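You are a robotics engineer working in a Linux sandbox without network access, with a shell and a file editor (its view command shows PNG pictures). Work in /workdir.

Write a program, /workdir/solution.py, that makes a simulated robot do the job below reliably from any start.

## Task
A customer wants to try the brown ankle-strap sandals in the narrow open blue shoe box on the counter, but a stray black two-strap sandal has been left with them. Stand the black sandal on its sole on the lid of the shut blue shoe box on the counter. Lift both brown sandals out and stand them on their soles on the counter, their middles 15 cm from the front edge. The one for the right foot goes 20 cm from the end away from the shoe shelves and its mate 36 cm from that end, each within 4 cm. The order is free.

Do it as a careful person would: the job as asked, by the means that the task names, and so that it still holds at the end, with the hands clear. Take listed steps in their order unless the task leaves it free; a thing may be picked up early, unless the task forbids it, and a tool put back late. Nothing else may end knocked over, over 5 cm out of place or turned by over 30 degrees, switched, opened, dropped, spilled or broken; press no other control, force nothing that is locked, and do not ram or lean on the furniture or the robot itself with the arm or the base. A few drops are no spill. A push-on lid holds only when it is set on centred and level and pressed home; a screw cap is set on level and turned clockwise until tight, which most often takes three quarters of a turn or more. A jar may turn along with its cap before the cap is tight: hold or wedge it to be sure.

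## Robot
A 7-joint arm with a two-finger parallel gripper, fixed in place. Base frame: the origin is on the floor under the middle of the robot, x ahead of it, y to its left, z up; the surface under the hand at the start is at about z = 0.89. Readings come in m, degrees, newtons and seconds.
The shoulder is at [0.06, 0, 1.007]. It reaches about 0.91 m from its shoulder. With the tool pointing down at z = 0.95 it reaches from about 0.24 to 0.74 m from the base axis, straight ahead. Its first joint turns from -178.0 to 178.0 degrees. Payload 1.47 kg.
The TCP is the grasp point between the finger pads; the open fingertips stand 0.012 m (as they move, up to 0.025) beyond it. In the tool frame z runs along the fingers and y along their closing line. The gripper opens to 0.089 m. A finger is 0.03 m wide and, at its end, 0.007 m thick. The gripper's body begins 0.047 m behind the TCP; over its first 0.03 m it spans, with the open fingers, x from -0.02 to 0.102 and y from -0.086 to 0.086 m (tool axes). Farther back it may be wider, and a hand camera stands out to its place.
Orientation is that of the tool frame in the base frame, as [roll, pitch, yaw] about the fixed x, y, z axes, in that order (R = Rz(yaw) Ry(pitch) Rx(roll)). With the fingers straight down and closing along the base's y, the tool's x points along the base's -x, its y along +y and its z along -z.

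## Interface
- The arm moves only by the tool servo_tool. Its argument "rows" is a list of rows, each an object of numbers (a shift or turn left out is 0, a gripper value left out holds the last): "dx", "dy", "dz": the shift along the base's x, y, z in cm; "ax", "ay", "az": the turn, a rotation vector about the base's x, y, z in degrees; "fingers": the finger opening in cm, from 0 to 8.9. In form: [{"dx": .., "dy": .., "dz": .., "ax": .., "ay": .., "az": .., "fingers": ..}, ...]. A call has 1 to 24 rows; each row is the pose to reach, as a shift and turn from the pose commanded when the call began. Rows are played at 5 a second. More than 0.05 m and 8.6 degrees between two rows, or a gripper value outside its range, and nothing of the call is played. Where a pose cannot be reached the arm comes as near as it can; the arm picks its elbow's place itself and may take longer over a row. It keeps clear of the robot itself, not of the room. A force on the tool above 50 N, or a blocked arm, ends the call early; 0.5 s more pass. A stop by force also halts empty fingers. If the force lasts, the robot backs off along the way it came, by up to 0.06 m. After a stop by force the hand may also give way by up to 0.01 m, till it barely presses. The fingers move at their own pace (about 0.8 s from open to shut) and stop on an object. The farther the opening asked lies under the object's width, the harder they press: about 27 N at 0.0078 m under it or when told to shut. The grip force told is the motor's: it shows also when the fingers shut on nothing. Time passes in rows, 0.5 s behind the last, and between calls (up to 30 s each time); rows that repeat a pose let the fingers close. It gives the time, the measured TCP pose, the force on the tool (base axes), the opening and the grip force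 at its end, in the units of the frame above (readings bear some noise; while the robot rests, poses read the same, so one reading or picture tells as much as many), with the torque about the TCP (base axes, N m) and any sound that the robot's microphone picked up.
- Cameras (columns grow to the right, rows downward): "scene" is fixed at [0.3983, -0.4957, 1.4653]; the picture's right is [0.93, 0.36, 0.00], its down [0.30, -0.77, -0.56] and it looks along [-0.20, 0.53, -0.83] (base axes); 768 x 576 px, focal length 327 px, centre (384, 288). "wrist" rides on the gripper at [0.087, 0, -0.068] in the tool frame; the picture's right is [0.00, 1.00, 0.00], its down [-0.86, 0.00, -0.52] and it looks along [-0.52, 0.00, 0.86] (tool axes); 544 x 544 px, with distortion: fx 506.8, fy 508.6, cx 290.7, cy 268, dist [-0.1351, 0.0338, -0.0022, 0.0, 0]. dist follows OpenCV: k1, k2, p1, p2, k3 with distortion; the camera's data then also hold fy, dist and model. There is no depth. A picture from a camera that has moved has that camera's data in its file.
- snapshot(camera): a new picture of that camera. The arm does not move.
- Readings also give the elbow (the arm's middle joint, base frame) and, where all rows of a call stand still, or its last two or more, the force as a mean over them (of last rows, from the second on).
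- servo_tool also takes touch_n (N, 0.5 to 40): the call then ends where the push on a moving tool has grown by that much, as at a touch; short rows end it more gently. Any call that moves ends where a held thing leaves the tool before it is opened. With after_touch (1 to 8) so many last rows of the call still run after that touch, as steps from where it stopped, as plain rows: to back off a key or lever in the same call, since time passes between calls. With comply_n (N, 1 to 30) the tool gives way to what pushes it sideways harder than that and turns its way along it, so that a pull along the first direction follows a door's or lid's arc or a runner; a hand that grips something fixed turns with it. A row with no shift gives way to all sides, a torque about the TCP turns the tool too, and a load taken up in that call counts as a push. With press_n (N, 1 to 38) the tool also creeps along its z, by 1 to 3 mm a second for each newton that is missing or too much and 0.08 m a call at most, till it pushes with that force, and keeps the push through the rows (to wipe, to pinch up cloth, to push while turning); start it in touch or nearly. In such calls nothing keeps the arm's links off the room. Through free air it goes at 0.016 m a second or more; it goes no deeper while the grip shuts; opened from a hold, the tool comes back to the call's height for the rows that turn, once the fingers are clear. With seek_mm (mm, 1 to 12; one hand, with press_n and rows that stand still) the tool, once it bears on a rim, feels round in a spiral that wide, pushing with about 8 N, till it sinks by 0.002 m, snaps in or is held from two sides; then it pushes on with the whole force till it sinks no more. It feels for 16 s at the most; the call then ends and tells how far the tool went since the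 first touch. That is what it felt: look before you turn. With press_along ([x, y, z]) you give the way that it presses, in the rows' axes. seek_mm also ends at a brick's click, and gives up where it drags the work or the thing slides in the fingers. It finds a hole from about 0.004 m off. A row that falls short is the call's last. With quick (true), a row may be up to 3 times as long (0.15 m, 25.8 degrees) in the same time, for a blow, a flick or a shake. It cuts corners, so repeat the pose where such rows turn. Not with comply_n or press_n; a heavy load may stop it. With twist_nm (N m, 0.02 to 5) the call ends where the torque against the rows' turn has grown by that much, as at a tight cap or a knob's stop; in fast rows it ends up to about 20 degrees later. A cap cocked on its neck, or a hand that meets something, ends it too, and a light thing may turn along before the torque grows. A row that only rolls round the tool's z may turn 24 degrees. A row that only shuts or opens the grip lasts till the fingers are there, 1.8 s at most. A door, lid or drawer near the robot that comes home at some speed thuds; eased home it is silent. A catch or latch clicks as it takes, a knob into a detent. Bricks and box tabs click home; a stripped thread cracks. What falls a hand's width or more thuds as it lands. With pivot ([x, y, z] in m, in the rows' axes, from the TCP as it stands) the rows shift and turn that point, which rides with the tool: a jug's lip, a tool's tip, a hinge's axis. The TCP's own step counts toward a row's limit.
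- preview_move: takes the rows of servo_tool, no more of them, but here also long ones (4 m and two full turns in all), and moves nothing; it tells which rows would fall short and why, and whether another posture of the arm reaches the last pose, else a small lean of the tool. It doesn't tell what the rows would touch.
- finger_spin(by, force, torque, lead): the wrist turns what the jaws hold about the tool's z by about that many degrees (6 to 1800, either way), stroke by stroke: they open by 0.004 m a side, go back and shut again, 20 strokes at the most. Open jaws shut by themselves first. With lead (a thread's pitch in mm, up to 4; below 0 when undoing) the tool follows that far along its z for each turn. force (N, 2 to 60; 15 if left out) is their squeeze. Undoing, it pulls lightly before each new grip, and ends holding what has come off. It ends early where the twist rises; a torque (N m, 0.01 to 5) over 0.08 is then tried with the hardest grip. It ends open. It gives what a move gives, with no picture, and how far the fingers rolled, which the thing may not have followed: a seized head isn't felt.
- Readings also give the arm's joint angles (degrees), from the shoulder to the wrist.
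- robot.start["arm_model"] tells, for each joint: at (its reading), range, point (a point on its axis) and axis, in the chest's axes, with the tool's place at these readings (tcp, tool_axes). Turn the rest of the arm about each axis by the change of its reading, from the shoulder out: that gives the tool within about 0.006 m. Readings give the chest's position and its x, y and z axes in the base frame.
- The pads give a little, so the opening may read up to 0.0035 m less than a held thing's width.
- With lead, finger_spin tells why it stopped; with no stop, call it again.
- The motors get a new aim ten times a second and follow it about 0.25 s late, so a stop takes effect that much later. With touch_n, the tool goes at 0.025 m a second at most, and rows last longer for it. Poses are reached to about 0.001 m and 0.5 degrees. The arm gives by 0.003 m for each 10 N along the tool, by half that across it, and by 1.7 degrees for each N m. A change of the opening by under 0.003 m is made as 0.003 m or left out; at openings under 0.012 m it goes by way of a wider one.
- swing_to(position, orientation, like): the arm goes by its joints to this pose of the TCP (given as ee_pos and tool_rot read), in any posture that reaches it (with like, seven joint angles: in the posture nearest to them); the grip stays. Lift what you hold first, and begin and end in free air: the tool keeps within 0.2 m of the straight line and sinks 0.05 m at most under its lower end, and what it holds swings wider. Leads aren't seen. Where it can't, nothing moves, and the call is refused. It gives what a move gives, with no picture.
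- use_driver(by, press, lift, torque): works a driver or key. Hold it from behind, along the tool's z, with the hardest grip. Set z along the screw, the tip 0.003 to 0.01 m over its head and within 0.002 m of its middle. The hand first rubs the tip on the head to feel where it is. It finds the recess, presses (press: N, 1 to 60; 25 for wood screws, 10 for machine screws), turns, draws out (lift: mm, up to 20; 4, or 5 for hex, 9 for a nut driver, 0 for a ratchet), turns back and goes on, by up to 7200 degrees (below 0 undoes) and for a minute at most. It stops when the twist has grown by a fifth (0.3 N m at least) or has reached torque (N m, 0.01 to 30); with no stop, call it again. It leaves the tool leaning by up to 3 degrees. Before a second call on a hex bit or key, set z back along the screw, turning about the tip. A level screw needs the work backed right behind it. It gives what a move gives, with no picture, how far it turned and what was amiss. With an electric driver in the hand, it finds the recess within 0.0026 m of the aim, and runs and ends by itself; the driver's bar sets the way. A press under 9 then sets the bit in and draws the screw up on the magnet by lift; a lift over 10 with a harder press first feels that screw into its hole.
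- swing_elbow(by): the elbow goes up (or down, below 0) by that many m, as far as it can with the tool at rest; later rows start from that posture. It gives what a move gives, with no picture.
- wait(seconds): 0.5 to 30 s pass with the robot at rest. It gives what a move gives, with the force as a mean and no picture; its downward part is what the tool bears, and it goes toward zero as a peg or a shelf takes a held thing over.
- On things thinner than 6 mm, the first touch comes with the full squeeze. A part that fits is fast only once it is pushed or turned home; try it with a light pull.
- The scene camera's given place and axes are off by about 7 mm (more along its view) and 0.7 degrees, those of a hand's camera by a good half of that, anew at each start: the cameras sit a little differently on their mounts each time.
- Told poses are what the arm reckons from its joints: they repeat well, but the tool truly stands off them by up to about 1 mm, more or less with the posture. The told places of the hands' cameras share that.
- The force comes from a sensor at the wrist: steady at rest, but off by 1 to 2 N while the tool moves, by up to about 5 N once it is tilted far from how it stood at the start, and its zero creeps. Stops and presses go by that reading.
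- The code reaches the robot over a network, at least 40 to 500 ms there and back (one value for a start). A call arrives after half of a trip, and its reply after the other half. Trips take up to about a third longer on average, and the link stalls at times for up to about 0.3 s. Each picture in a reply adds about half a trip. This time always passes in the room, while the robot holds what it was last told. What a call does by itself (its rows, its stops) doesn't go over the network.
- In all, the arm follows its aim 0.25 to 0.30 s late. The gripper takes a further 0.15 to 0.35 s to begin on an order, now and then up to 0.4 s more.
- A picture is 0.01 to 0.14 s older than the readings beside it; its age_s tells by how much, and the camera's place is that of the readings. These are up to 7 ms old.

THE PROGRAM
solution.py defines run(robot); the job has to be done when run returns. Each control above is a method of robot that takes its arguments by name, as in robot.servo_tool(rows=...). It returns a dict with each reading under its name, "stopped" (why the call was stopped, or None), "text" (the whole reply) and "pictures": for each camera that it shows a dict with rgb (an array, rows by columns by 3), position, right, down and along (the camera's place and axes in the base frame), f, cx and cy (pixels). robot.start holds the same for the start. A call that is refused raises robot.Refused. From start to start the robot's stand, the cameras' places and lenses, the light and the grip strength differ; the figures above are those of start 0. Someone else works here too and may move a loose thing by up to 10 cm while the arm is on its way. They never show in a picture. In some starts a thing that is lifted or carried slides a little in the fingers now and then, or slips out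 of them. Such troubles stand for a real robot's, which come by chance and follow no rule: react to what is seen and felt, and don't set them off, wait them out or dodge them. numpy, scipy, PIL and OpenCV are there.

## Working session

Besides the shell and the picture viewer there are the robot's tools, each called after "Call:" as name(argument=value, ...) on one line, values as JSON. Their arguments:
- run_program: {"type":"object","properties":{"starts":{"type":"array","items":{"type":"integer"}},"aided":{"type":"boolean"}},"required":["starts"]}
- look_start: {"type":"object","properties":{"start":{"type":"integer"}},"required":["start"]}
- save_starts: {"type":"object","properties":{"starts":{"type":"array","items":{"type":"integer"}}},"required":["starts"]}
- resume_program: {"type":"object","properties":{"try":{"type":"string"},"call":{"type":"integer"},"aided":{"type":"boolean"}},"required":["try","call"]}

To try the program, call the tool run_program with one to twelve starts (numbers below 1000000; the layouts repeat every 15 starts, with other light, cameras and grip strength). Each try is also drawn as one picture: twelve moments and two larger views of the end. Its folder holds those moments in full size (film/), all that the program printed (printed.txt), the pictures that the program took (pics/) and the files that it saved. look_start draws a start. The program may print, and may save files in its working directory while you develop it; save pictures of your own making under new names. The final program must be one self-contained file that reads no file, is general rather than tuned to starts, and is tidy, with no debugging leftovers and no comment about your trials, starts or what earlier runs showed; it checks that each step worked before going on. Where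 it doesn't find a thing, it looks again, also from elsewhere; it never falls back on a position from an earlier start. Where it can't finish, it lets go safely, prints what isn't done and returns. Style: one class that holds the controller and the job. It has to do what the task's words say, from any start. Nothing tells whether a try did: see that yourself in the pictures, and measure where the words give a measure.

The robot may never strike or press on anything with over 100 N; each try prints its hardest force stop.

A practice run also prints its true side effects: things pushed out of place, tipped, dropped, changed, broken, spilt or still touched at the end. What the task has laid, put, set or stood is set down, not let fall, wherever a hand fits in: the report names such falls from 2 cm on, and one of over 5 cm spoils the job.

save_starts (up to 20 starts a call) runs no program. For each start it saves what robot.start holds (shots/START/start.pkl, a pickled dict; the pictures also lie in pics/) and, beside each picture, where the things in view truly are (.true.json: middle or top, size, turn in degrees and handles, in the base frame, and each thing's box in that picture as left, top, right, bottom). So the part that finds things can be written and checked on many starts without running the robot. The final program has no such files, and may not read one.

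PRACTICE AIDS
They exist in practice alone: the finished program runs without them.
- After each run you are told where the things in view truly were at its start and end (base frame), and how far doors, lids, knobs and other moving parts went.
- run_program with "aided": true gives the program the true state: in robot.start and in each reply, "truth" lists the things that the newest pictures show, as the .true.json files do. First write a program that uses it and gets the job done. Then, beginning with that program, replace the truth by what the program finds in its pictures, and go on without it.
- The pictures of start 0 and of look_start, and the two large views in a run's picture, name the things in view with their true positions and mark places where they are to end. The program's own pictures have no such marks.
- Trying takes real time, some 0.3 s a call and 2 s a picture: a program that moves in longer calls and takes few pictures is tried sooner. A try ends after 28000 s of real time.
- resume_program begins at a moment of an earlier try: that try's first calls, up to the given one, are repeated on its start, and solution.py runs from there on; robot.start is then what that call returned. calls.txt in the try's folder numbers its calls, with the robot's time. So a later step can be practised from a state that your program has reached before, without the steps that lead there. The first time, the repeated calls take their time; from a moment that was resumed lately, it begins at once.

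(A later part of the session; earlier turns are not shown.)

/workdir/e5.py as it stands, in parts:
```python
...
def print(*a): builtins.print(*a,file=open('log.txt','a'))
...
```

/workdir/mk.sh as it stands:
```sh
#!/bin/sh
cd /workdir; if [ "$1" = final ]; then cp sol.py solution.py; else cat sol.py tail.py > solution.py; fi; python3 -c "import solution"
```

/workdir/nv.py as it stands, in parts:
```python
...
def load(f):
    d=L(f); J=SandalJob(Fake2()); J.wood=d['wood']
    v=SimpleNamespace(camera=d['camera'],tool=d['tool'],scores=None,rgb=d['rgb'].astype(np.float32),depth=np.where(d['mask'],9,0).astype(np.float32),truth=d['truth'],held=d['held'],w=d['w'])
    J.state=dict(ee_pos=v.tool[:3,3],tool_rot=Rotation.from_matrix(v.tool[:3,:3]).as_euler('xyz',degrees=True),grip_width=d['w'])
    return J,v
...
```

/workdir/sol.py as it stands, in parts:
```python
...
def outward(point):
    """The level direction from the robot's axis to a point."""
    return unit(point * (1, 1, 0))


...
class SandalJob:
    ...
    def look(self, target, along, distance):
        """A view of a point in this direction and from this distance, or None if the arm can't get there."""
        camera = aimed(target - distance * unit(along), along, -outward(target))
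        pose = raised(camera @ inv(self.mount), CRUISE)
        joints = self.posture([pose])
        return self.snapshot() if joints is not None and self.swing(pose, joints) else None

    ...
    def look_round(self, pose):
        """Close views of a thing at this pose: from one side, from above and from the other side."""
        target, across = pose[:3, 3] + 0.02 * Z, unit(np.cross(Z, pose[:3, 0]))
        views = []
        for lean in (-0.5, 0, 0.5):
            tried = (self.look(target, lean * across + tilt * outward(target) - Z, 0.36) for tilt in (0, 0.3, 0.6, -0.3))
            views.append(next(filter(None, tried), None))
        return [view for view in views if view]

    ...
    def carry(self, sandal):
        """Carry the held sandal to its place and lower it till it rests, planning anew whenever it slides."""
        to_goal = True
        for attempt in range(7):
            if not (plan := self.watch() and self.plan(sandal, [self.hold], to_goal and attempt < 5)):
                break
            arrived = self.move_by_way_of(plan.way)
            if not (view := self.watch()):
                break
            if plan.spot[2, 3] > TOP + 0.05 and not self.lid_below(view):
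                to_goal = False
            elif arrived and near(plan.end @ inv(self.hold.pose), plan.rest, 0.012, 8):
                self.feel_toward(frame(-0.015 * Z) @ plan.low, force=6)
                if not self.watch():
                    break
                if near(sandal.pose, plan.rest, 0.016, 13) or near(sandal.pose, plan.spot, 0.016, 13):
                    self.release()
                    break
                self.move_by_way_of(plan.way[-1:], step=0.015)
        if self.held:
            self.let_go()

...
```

Call:
run_program(starts=[24,25,26,27], aided=true)

```text
start 24: the program ran to its end; ended at 227 s after 135 calls; force stops 0; side effects: none; picture: runs/019_start24/film.png
truly, at the start (base frame, m): black two-strap sandal middle [0.474, -0.247, 1.016], turned -135.0 degrees; 168 by 300 mm shoe box lid middle [0.643, -0.078, 0.974], turned -135.0 degrees; walnut ankle-strap sandal middle [0.445, -0.277, 0.931], turned 135.0 degrees; stock counter top [0.898, -0.106, 0.89], turned -135.0 degrees; walnut ankle-strap sandal middle [0.504, -0.219, 0.931], turned 135.0 degrees; harbour sandal box middle [0.474, -0.247, 0.94], turned -135.0 degrees; old sale sticker middle [0.543, -0.025, 0.988], turned -125.0 degrees; foam applicator middle [0.484, -0.435, 0.903]; crepe suede brush middle [0.421, -0.498, 0.905], turned -51.0 degrees
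truly, at the end (base frame, m): black two-strap sandal middle [0.639, -0.08, 1.014], turned -42.0 degrees; 168 by 300 mm shoe box lid middle [0.644, -0.078, 0.974], turned -135.0 degrees; walnut ankle-strap sandal middle [0.273, -0.387, 0.916], turned 132.0 degrees; stock counter top [0.898, -0.106, 0.89], turned -135.0 degrees; walnut ankle-strap sandal middle [0.154, -0.512, 0.916], turned 135.0 degrees; crepe suede brush middle [0.421, -0.498, 0.905], turned -51.0 degrees; new hold card middle [0.364, -0.59, 0.89], turned -131.0 degrees; foam applicator middle [0.484, -0.435, 0.903]; harbour sandal box middle [0.475, -0.249, 0.94], turned -135.0 degrees; dust cloth middle [0.219, -0.707, 0.893], its own corners [[0.211, -0.622, 0.891], [0.207, -0.625, 0.893], [0.209, -0.627, 0.894], [0.215, -0.626, 0.896]], 27% lying open; VOID stamp middle [0.552, -0.551, 0.929], turned -130.0 degrees
truly, parts that move: printer power switch turns from -12 (shut) to 12 (open) degrees: 12 at the start, 12 to 12 on the way, 12 at the end; print key slides from 0 (shut) to 3 (open) mm: -0 at the start, -0 to -0 on the way, -0 at the end; markdown dial turns from -45 (shut) to 45 (open) degrees: -45 at the start, -45 to -45 on the way, -45 at the end; clear key slides from 0 (shut) to 3 (open) mm: -0 at the start, -0 to -0 on the way, -0 at the end
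Done: the black sandal on the lid of the shut box
Done: the right brown sandal on the counter
Done: the left brown sandal on the counter

start 25: the program ran to its end; ended at 281 s after 167 calls; force stops 0; side effects: none; picture: runs/019_start25/film.png
truly, at the start (base frame, m): black two-strap sandal middle [0.51, -0.283, 1.016], turned -135.0 degrees; 168 by 300 mm shoe box lid middle [0.679, -0.113, 0.974], turned -135.0 degrees; walnut ankle-strap sandal middle [0.48, -0.313, 0.931], turned 135.0 degrees; walnut ankle-strap sandal middle [0.539, -0.254, 0.931], turned 135.0 degrees; old sale sticker middle [0.578, -0.06, 0.988], turned -125.0 degrees; harbour sandal box middle [0.509, -0.283, 0.94], turned -135.0 degrees; fern sandal box middle [0.679, -0.113, 0.938], turned -135.0 degrees; foam applicator middle [0.52, -0.47, 0.903]; crepe suede brush middle [0.456, -0.534, 0.905], turned -51.0 degrees
truly, at the end (base frame, m): black two-strap sandal middle [0.68, -0.113, 1.014], turned 137.0 degrees; 168 by 300 mm shoe box lid middle [0.679, -0.113, 0.974], turned -135.0 degrees; walnut ankle-strap sandal middle [0.31, -0.421, 0.916], turned 133.0 degrees; walnut ankle-strap sandal middle [0.193, -0.539, 0.916], turned 135.0 degrees; crepe suede brush middle [0.462, -0.536, 0.905], turned -52.0 degrees; new hold card middle [0.4, -0.626, 0.89], turned -131.0 degrees; foam applicator middle [0.52, -0.47, 0.903]; harbour sandal box middle [0.509, -0.283, 0.94], turned -135.0 degrees; dust cloth middle [0.255, -0.742, 0.893], its own corners [[0.247, -0.657, 0.891], [0.242, -0.66, 0.893], [0.244, -0.663, 0.894], [0.25, -0.662, 0.896]], 27% lying open
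truly, parts that move: top care unit drawer slides from 0 (shut) to 465 (open) mm: 0 at the start, 0 to 0 on the way, 0 at the end; scanner trigger slides from 0 (shut) to 5 (open) mm: -0 at the start, -0 to -0 on the way, -0 at the end
Done: the black sandal on the lid of the shut box
Done: the right brown sandal on the counter
Done: the left brown sandal on the counter

start 26: the program ran to its end; ended at 234 s after 135 calls; force stops 0; side effects: box g3 was pushed out of place; picture: runs/019_start26/film.png
truly, at the start (base frame, m): black two-strap sandal middle [0.58, -0.283, 1.016], turned -135.0 degrees; 168 by 300 mm shoe box lid middle [0.75, -0.113, 0.974], turned -135.0 degrees; walnut ankle-strap sandal middle [0.551, -0.313, 0.931], turned 135.0 degrees; stock counter top [1.004, -0.141, 0.89], turned -135.0 degrees; walnut ankle-strap sandal middle [0.61, -0.254, 0.931], turned 135.0 degrees; harbour sandal box middle [0.58, -0.283, 0.94], turned -135.0 degrees; old sale sticker middle [0.649, -0.06, 0.988], turned -125.0 degrees; foam applicator middle [0.59, -0.47, 0.903]; crepe suede brush middle [0.527, -0.534, 0.905], turned -51.0 degrees
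truly, at the end (base frame, m): black two-strap sandal middle [0.749, -0.114, 1.014], turned 136.0 degrees; 168 by 300 mm shoe box lid middle [0.75, -0.113, 0.974], turned -135.0 degrees; walnut ankle-strap sandal middle [0.375, -0.427, 0.916], turned 136.0 degrees; stock counter top [1.004, -0.141, 0.89], turned -135.0 degrees; walnut ankle-strap sandal middle [0.254, -0.546, 0.916], turned 136.0 degrees; crepe suede brush middle [0.532, -0.533, 0.905], turned -57.0 degrees; new hold card middle [0.47, -0.626, 0.89], turned -131.0 degrees; foam applicator middle [0.59, -0.47, 0.903]; dust cloth middle [0.325, -0.742, 0.893], its own corners [[0.317, -0.657, 0.891], [0.313, -0.661, 0.893], [0.315, -0.663, 0.894], [0.321, -0.662, 0.896]], 27% lying open; harbour sandal box middle [0.622, -0.248, 0.94], turned -145.0 degrees; VOID stamp middle [0.658, -0.587, 0.929], turned -130.0 degrees; parcel scale tare button middle [0.432, -0.821, 0.954], slid to -0.0 (shut 0.0, open 0.002)
truly, parts that move: top care unit drawer slides from 0 (shut) to 465 (open) mm: 0 at the start, 0 to 0 on the way, 0 at the end; printer power switch turns from -12 (shut) to 12 (open) degrees: 12 at the start, 12 to 12 on the way, 12 at the end; print key slides from 0 (shut) to 3 (open) mm: -0 at the start, -0 to -0 on the way, -0 at the end; markdown dial turns from -45 (shut) to 45 (open) degrees: -45 at the start, -45 to -45 on the way, -45 at the end; clear key slides from 0 (shut) to 3 (open) mm: -0 at the start, -0 to -0 on the way, -0 at the end; parcel scale tare button slides from 0 (shut) to 2 (open) mm: -0 at the start, -0 to -0 on the way, -0 at the end
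Done: the black sandal on the lid of the shut box
Done: the right brown sandal on the counter
Done: the left brown sandal on the counter

start 27: the program ran to its end; ended at 223 s after 135 calls; force stops 0; side effects: box g3 was pushed out of place; picture: runs/019_start27/film.png
truly, at the start (base frame, m): black two-strap sandal middle [0.51, -0.283, 1.016], turned -135.0 degrees; 168 by 300 mm shoe box lid middle [0.679, -0.113, 0.974], turned -135.0 degrees; walnut ankle-strap sandal middle [0.48, -0.313, 0.931], turned 135.0 degrees; stock counter top [0.933, -0.141, 0.89], turned -135.0 degrees; walnut ankle-strap sandal middle [0.539, -0.254, 0.931], turned 135.0 degrees; old sale sticker middle [0.578, -0.06, 0.988], turned -125.0 degrees; harbour sandal box middle [0.509, -0.283, 0.94], turned -135.0 degrees; fern sandal box middle [0.679, -0.113, 0.938], turned -135.0 degrees
truly, at the end (base frame, m): black two-strap sandal middle [0.679, -0.114, 1.014], turned 136.0 degrees; 168 by 300 mm shoe box lid middle [0.679, -0.113, 0.974], turned -135.0 degrees; walnut ankle-strap sandal middle [0.305, -0.426, 0.916], turned 137.0 degrees; stock counter top [0.933, -0.141, 0.89], turned -135.0 degrees; walnut ankle-strap sandal middle [0.182, -0.547, 0.916], turned 135.0 degrees; crepe suede brush middle [0.463, -0.534, 0.905], turned -60.0 degrees; new hold card middle [0.4, -0.626, 0.89], turned -131.0 degrees; foam applicator middle [0.52, -0.47, 0.903]; dust cloth middle [0.255, -0.742, 0.893], its own corners [[0.247, -0.657, 0.891], [0.242, -0.66, 0.893], [0.244, -0.663, 0.894], [0.25, -0.662, 0.896]], 27% lying open; harbour sandal box middle [0.55, -0.249, 0.94], turned -145.0 degrees
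truly, parts that move: top care unit drawer slides from 0 (shut) to 465 (open) mm: 0 at the start, 0 to 0 on the way, 0 at the end; printer power switch turns from -12 (shut) to 12 (open) degrees: 12 at the start, 12 to 12 on the way, 12 at the end; print key slides from 0 (shut) to 3 (open) mm: -0 at the start, -0 to -0 on the way, -0 at the end; parcel scale tare button slides from 0 (shut) to 2 (open) mm: -0 at the start, -0 to -0 on the way, -0 at the end
Done: the black sandal on the lid of the shut box
Done: the right brown sandal on the counter
Done: the left brown sandal on the counter
```

```bash
cd /workdir; for s in 26 25; do echo == $s; grep -vE "watch|there|fingers|lid " runs/019_start$s/log.txt | cut -c1-175 | tail -n +12; done
```

```text
== 26
  plan 1 cost 0.01 w60 z [-2.  -0.2 -9.8] x [-9.8 -0.1  2. ] rest [846.4 192.3 128. ] y135 t0  h [148, 145, 143] 0.1s
  stop stopped in row 8: the force on the tool changed by as much as was asked; the commanded pos short [14.5  0.2] F [0.0, -0.2, 0.9] []
LOCATE black t 63.5
  no view (array([ 0.7, -0.1,  1. ]), array([-0.4, -0.4, -1. ]), 0.36)
  rec shut box True 3 q0.85 s168 [847.8 192.1  50. ] y135 t0 ERR [ 1.5 -0.7 -0.   0.1  0. ] 1.6s
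  rec black True 3 q0.72 s47 [846.9 191.9 125.7] y136 t1 ERR [ 2.  -0.9  1.7  0.2  1. ] 2.6s
LOCATE right t 70.6
  rec open box True 3 q0.62 s126 [607.4 192.8  50. ] y135 t0 ERR [ 1.6  0.  -0.   0.   0. ] 3.7s
  rec right True 3 q0.74 s27 [649.2 190.7  41.7] y135 t89 ERR [ 1.6 -2.7  0.7  0.4  0.7] 4.6s
  rec left True 3 q0.76 s28 [565.8 192.2  42. ] y135 t88 ERR [ 1.7 -1.3  1.  -0.2  0.4] 2.8s
  plan 14 cost 0.31 w33 z [ 0.9  9.7 -2.1] x [0.2 2.1 9.8] rest [193.3 150.   35.7] y135 t15  h [202, 202, 123, 99, 81] 0.1s
  plan 1 cost 0.31 w33 z [ 1.1  9.7 -2.1] x [-0.   2.1  9.8] rest [193.3 150.   35.7] y135 t15  h [200, 201, 131, 96, 80] 0.0s
  stop stopped in row 8: the force on the tool changed by as much as was asked; the commanded pos short [27.1  0.3] F [4.4, -0.7, -6.0] []
LOCATE right t 114.0
  rec right True 3 q0.81 s55 [190.8 148.4  26.5] y135 t1 ERR [ 1.5  0.2  0.5 -0.7  0.6] 2.6s
LOCATE left t 125.9
  rec open box True 3 q0.80 s95 [607.2 191.5  50. ] y135 t0 ERR [ 1.3 -1.3  0.  -0.3  0. ] 1.5s
  rec left True 3 q0.72 s17 [565.8 191.8  42.6] y135 t88 ERR [ 1.6 -1.7  1.6 -0.4  0.3] 1.8s
  plan 13 cost 0.49 w33 z [ 0.9 -9.5 -3.1] x [ 0.3 -3.1  9.5] rest [368.9 150.   38.5] y135 t20  h [201, 182, 110] 0.1s
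  plan 1 cost 0.49 w33 z [ 1.  -8.9 -4.6] x [ 0.2 -4.6  8.9] rest [364.5 150.   32.7] y135 t10  h [202, 196, 103, 95] 0.0s
  stop stopped in row 9: the force on the tool changed by as much as was asked; the commanded pos short [69.3  0.7] F [4.1, -1.4, -4.5] []
  TEST DROP flipped [399.4 130.6 109.3]
  LOST 0.0
LOCATE left t 165.9
  rec left True 3 q0.80 s46 [331.  171.7  26.7] y149 t0 ERR [1.  0.2 0.7 0.5 0.5] 2.6s
  plan 77 cost 0.00 w33 z [  0.   0. -10.] x [-0.9 10.   0. ] rest [360. 150.  26.] y135 t0  h [88] 1.9s
  plan 1 cost 0.00 w33 z [-0.   1.  -9.9] x [-1.1  9.9  1. ] rest [360. 150.  26.] y135 t0  h [92] 0.0s
  stop stopped in row 13: the force on the tool changed by as much as was asked; the commanded po short [11.8  0.3] F [0.5, -0.5, -2.2] []
LOCATE left t 205.1
  rec left True 3 q0.80 s58 [360.2 149.9  27.2] y136 t1 ERR [1.1 0.2 1.2 0.1 0.8] 2.4s
LOCATE black t 214.9
  no view (array([ 0.7, -0.1,  1. ]), array([-0.3, -0.4, -1. ]), 0.36)
  rec shut box True 3 q0.86 s166 [847.1 192.1  50. ] y135 t0 ERR [ 0.8 -0.7 -0.   0.1  0. ] 1.0s
  rec black True 3 q0.72 s46 [847.1 192.  125.6] y136 t1 ERR [ 2.3 -0.8  1.6  0.1  1.1] 3.6s
LOCATE right t 223.9
  rec right True 3 q0.82 s58 [190.6 148.4  26.5] y135 t1 ERR [ 1.2  0.2  0.5 -0.6  0.5] 2.1s
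END t 234.0 real 304 cpu 53 pics 54
== 25
  stop stopped in row 8: the force on the tool changed by as much as was asked; the commanded pos short [13.9  0.3] F [0.2, -0.1, 0.7] []
LOCATE black t 61.6
  no view (array([ 0.7, -0.1,  1. ]), array([-0.4, -0.4, -1. ]), 0.36)
  rec shut box True 3 q0.85 s168 [845.  190.8  50. ] y-45 t0 ERR [ 0.8 -0.9 -0.   0.3  0. ] 1.2s
  rec black True 3 q0.74 s47 [846.6 192.1 125.2] y137 t1 ERR [ 1.8 -0.3  1.2  0.4  1.3] 2.0s
LOCATE right t 69.0
  rec open box True 3 q0.60 s124 [604.9 190.9  50. ] y135 t0 ERR [ 1.1 -0.8 -0.   0.1  0. ] 1.9s
  rec right True 3 q0.74 s27 [646.6 191.6  41.7] y136 t89 ERR [ 1.1 -0.8  0.7  0.6  0.6] 2.9s
  rec left True 3 q0.76 s27 [563.4 191.9  41.6] y135 t88 ERR [ 1.4 -0.6  0.6 -0.2  0.5] 5.9s
  plan 14 cost 0.31 w33 z [ 0.9  9.7 -2.1] x [0.2 2.1 9.8] rest [193.3 150.   35.7] y135 t15  h [202, 202, 124, 101, 81] 0.1s
  plan 1 cost 0.31 w33 z [ 1.1  9.5 -2.8] x [-0.   2.8  9.6] rest [195.5 150.   32.7] y135 t10  h [204, 205, 131, 100, 80] 0.0s
  stop stopped in row 15: the force on the tool changed by as much as was asked; the commanded po short [39.1  0.1] F [-0.4, 0.0, -0.7] []
  TEST DROP flipped [329.6 129.4  79.1]
  LOST 0.0
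LOCATE right t 116.2
  rec right True 3 q0.87 s24 [345.5 206.1  19.4] y127 t173 ERR [ 0.6  0.2 -2.6  0.4  0.7] 2.4s
  plan 7 cost 1.00 w68 z [1.7 0.  9.8] x [-9.8  0.   1.7] rest [221.6 150.   37.8] y135 t135  h [87, 87] 0.1s
LOCATE right t 141.8
  rec right True 3 q0.87 s24 [345.6 206.2  19. ] y127 t173 ERR [ 0.6  0.3 -3.   0.5  0.7] 2.1s
  plan 7 cost 1.01 w63 z [ 0.  0. 10.] x [-10.   0.   0.] rest [221.6 150.   37.8] y135 t135  h [89, 89] 0.1s
  plan 1 cost 1.01 w63 z [-1.2  0.   9.9] x [-9.9  0.2 -1.2] rest [221.6 150.   37.8] y135 t135  h [103, 89] 0.0s
  stop stopped in row 9: the force on the tool changed by as much as was asked; the commanded pos short [3.5 0.2] F [0.2, 0.0, 0.1] []
LOCATE right t 173.4
  rec right True 3 q0.80 s48 [313.5 144.7  27.2] y137 t1 ERR [ 1.1 -0.3  1.2 -0.   1. ] 1.9s
  plan 88 cost 0.00 w33 z [  0.   0. -10.] x [ 0.9 10.   0. ] rest [200. 150.  26.] y135 t0  h [63, 63] 2.0s
  plan 1 cost 0.00 w33 z [ 0.6  0.8 -9.9] x [0.6 9.9 0.8] rest [200. 150.  26.] y135 t0  h [73, 73] 0.0s
  stop stopped in row 12: the force on the tool changed by as much as was asked; the commanded po short [15.   0.5] F [0.2, -0.1, -1.8] []
LOCATE right t 206.4
  rec right True 3 q0.80 s57 [200.4 149.9  26.1] y135 t0 ERR [1.2 0.6 0.1 0.3 0.2] 1.9s
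LOCATE left t 216.1
  rec open box True 3 q0.77 s96 [605.2 191.1  50. ] y135 t0 ERR [ 1.5 -0.7  0.  -0.2  0. ] 2.9s
  rec left True 3 q0.71 s17 [563.6 191.3  42.1] y134 t88 ERR [ 1.6 -1.1  1.1 -0.5  0. ] 2.2s
  plan 14 cost 0.40 w33 z [ 0.9 -9.5 -3.1] x [ 0.3 -3.1  9.5] rest [368.9 150.   38.5] y135 t20  h [201, 182, 110] 0.1s
  plan 1 cost 0.40 w33 z [ 1.  -9.5 -3. ] x [ 0.3 -3.   9.5] rest [368.9 150.   38.5] y135 t20  h [202, 189, 110] 0.0s
  stop stopped in row 12: the force on the tool changed by as much as was asked; the commanded po short [31.4  0.2] F [0.0, -0.1, -1.7] []
LOCATE left t 254.4
  rec left True 3 q0.81 s55 [365.8 148.2  26.4] y134 t1 ERR [ 0.4 -0.4  0.4  0.6  0.6] 2.1s
LOCATE black t 263.5
  no view (array([ 0.7, -0.1,  1. ]), array([-0.3, -0.4, -1. ]), 0.36)
  rec shut box True 3 q0.86 s170 [845.3 190.8  50. ] y-45 t0 ERR [ 1.1 -0.9 -0.   0.2  0. ] 1.2s
  rec black True 3 q0.74 s47 [846.3 192.3 124.6] y138 t2 ERR [ 1.5 -0.1  0.6  0.5  2.2] 1.9s
LOCATE right t 271.5
  rec right True 3 q0.81 s58 [200.5 150.2  26.3] y135 t0 ERR [1.2 0.9 0.3 0.2 0.1] 2.1s
END t 281.2 real 357 cpu 59 pics 65
```

```bash
cd /workdir; python3 - <<'E'
import pickle,glob,numpy as np
for s in (26,27):
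    last=None
    for f in sorted(glob.glob(f'runs/019_start{s}/n*.pkl')):
        p=pickle.load(open(f,'rb')); T=[t for t in p['truth'] if 'harbour' in t['name'] and 'centre' in t]
        print(s,f[-7:-4],p['held'],np.round(p['tool'][:3,3],2),T and np.round(T[0]['centre'],3))
E
grep -E "there|fingers" runs/019_start25/log.txt | sed -n 7,16p
```

```text
26 n13 None [ 0.57 -0.3   1.11] [ 0.58  -0.283  0.94 ]
26 n14 None [ 0.58 -0.29  1.01] [ 0.58  -0.283  0.94 ]
26 n15 black [ 0.58 -0.29  1.03] [ 0.58  -0.283  0.94 ]
26 n16 black [ 0.74 -0.11  1.04] [ 0.58  -0.283  0.94 ]
26 n17 black [ 0.74 -0.11  1.01] [ 0.58  -0.283  0.94 ]
26 n24 None [ 0.57 -0.24  1.06] [ 0.58  -0.283  0.94 ]
26 n25 None [ 0.57 -0.22  0.97] [ 0.58  -0.283  0.94 ]
26 n26 right [ 0.56 -0.22  1.09] [ 0.58  -0.283  0.94 ]
26 n27 right [ 0.23 -0.48  0.96] [ 0.58  -0.283  0.94 ]
26 n28 right [ 0.23 -0.48  0.94] [ 0.58  -0.283  0.94 ]
26 n35 None [ 0.55 -0.26  1.06] [ 0.58  -0.283  0.94 ]
26 n36 None [ 0.52 -0.27  0.97] [ 0.58  -0.283  0.94 ]
26 n37 left [ 0.52 -0.26  1.09] [ 0.577 -0.286  0.94 ]
26 n41 None [ 0.32 -0.43  1.03] [ 0.622 -0.248  0.94 ]
26 n42 None [ 0.32 -0.43  0.93] [ 0.622 -0.248  0.94 ]
26 n43 left [ 0.32 -0.43  0.98] [ 0.622 -0.248  0.94 ]
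26 n44 left [ 0.33 -0.38  0.98] [ 0.622 -0.248  0.94 ]
26 n45 left [ 0.33 -0.38  0.93] [ 0.622 -0.248  0.94 ]
27 n13 None [ 0.51 -0.28  1.11] [ 0.509 -0.283  0.94 ]
27 n14 None [ 0.51 -0.29  1.01] [ 0.509 -0.283  0.94 ]
27 n15 black [ 0.51 -0.29  1.03] [ 0.509 -0.283  0.94 ]
27 n16 black [ 0.67 -0.11  1.04] [ 0.509 -0.283  0.94 ]
27 n17 black [ 0.67 -0.11  1.01] [ 0.509 -0.283  0.94 ]
27 n24 None [ 0.5  -0.24  1.06] [ 0.509 -0.283  0.94 ]
27 n25 None [ 0.49 -0.22  0.97] [ 0.509 -0.283  0.94 ]
27 n26 right [ 0.5  -0.21  1.09] [ 0.509 -0.282  0.94 ]
27 n27 right [ 0.16 -0.49  0.97] [ 0.509 -0.282  0.94 ]
27 n28 right [ 0.16 -0.49  0.94] [ 0.509 -0.282  0.94 ]
27 n35 None [ 0.48 -0.26  1.06] [ 0.509 -0.282  0.94 ]
27 n36 None [ 0.45 -0.26  0.97] [ 0.509 -0.282  0.94 ]
27 n37 left [ 0.45 -0.26  1.09] [ 0.508 -0.284  0.94 ]
27 n41 None [ 0.25 -0.43  1.03] [ 0.55  -0.249  0.94 ]
27 n42 None [ 0.25 -0.43  0.93] [ 0.55  -0.249  0.94 ]
27 n43 left [ 0.25 -0.43  0.98] [ 0.55  -0.249  0.94 ]
27 n44 left [ 0.26 -0.38  0.97] [ 0.55  -0.249  0.94 ]
27 n45 left [ 0.26 -0.38  0.93] [ 0.55  -0.249  0.94 ]
  there True q 0.83 0.83 ratio 0.99 [2.6 1.9]
  there False q 0.68 0.76 ratio 0.82 [15.7  6.2]
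  there True q 0.79 0.79 ratio 0.98 [6.  3.6]
  fingers 0 0.0636 25.4 [-0.2, 0.6, 3.0]
  there True q 0.82 0.88 ratio 0.92 [2.6 3.6]
  fingers 0 0.0328 26.6 [-0.4, 0.3, 0.2]
  fingers 0.065 0.0649 0.1 [0.2, 0.1, -0.2]
  there True q 0.82 0.89 ratio 0.93 [3.8 2. ]
  there True q 0.73 0.75 ratio 0.95 [4.3 3. ]
  fingers 0 0.0323 26.3 [0.1, 0.6, 0.3]
```

```bash
cd /workdir; awk 'length>120{print FILENAME": "FNR": "length}' sol.py; python3 -m pyflakes sol.py 2>&1 | head; python3 - <<'E'
s=open('/workdir/sol.py').read()
s=s.replace('''            tried = (self.look(target, lean * across + tilt * outward(target) - Z, 0.36) for tilt in (0, 0.3, 0.6, -0.3))
            views.append(next(filter(None, tried), None))
''','''            directions = [lean * across + tilt * outward(target) - Z for tilt in (0, 0.3, 0.6, -0.3)]
            views.append(next(filter(None, (self.look(target, along, 0.36) for along in directions)), None))
''')
s=s.replace('''        """Carry the held sandal to its place and lower it till it rests, planning anew whenever it slides."""''','''        """Carry the held sandal to its place and lower it till it rests, planning anew whenever it slides.

        If the lid has gone or the sandal won't come to rest there, it goes to a free spot for the while.
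        """''')
open('/workdir/sol.py','w').write(s)
E
awk 'length>120{print FILENAME": "FNR": "length}' sol.py; sed -n 62,85p sol.py; cp sol.py src/sol_v5.py; ./mk.sh final; cmp sol.py solution.py && echo final
```

```text
sol.py: 734: 121
python3.13: No module named pyflakes
    ("black", 1.0, (-1.31, -0.14, -0.32), (0.37, 0.036, 0.038), (-0.45, -0.29, 0.57)),
    ("blue", 0.48, (-0.45, -0.24, -0.48), (0.17, 0.020, 0.030), (0.07, 0.28, 0.44)),
    ("blue", 0.52, (-1.43, -0.14, -0.40), (0.30, 0.060, 0.087), (-0.18, 0.01, 0.83)),
    ("grey", 0.69, (-0.24, -0.16, -0.27), (0.28, 0.018, 0.024), (-0.44, -0.51, 0.42)),
    ("grey", 0.31, (-1.27, -0.09, -0.18), (0.50, 0.034, 0.046), (-0.53, -0.58, 0.64)),
    ("dark", 0.5, (-2.60, -0.02, -0.13), (0.35, 0.090, 0.150), (0.60, 0.60, 0.70)),
    ("rubber", 0.2, (-1.15, 0.01, -0.055), (0.25, 0.018, 0.024), (-0.40, -0.40, 0.30)),
    ("other", 1.0, (-1.00, 0.00, 0.00), (1.00, 0.600, 0.800), (0.00, 0.00, 0.00)),
]
# How much each material speaks for a part of a model. Those not named count -1.
PARTS = {
    "counter": dict(wood=1),
    "card": dict(blue=1, black=0.3, rust=0, tan=0, brown=0, dark=0, rubber=0, other=-0.5),
    "lining": dict(grey=0.4, rust=0.2, tan=0.2, brown=0.2, black=0, dark=0, rubber=0.2, other=0, blue=-0.5),
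    "brown bed": dict(rust=1, tan=0.2, brown=-0.3, dark=-0.3, other=0),
    "brown strap": dict(brown=1, rust=-0.4, tan=-0.2, black=-0.3, dark=-0.3, rubber=-0.2, other=0),
    "brown edge": dict(wood=0.1, tan=0.1, brown=0, carpet=0, dark=0, rubber=0, other=0, rust=-0.3),
    "black bed": dict(tan=1, rust=0.2, brown=-0.3, dark=-0.3, other=0),
    "black strap": dict(black=1, dark=0.2, brown=-0.2, rubber=-0.3, grey=-0.7, blue=-0.7, other=0),
    "black edge": dict(black=0.5, brown=0.2, dark=0.2, grey=-0.2, carpet=0, rubber=0, other=0, tan=-0.5),
    "sole": dict(rubber=0.4, dark=0.3, black=0.1, brown=0, grey=-0.5, other=0),
}
VOTES = np.float32([[part.get(colour[0], -1) for colour in COLOURS] for part in PARTS.values()])

final
```

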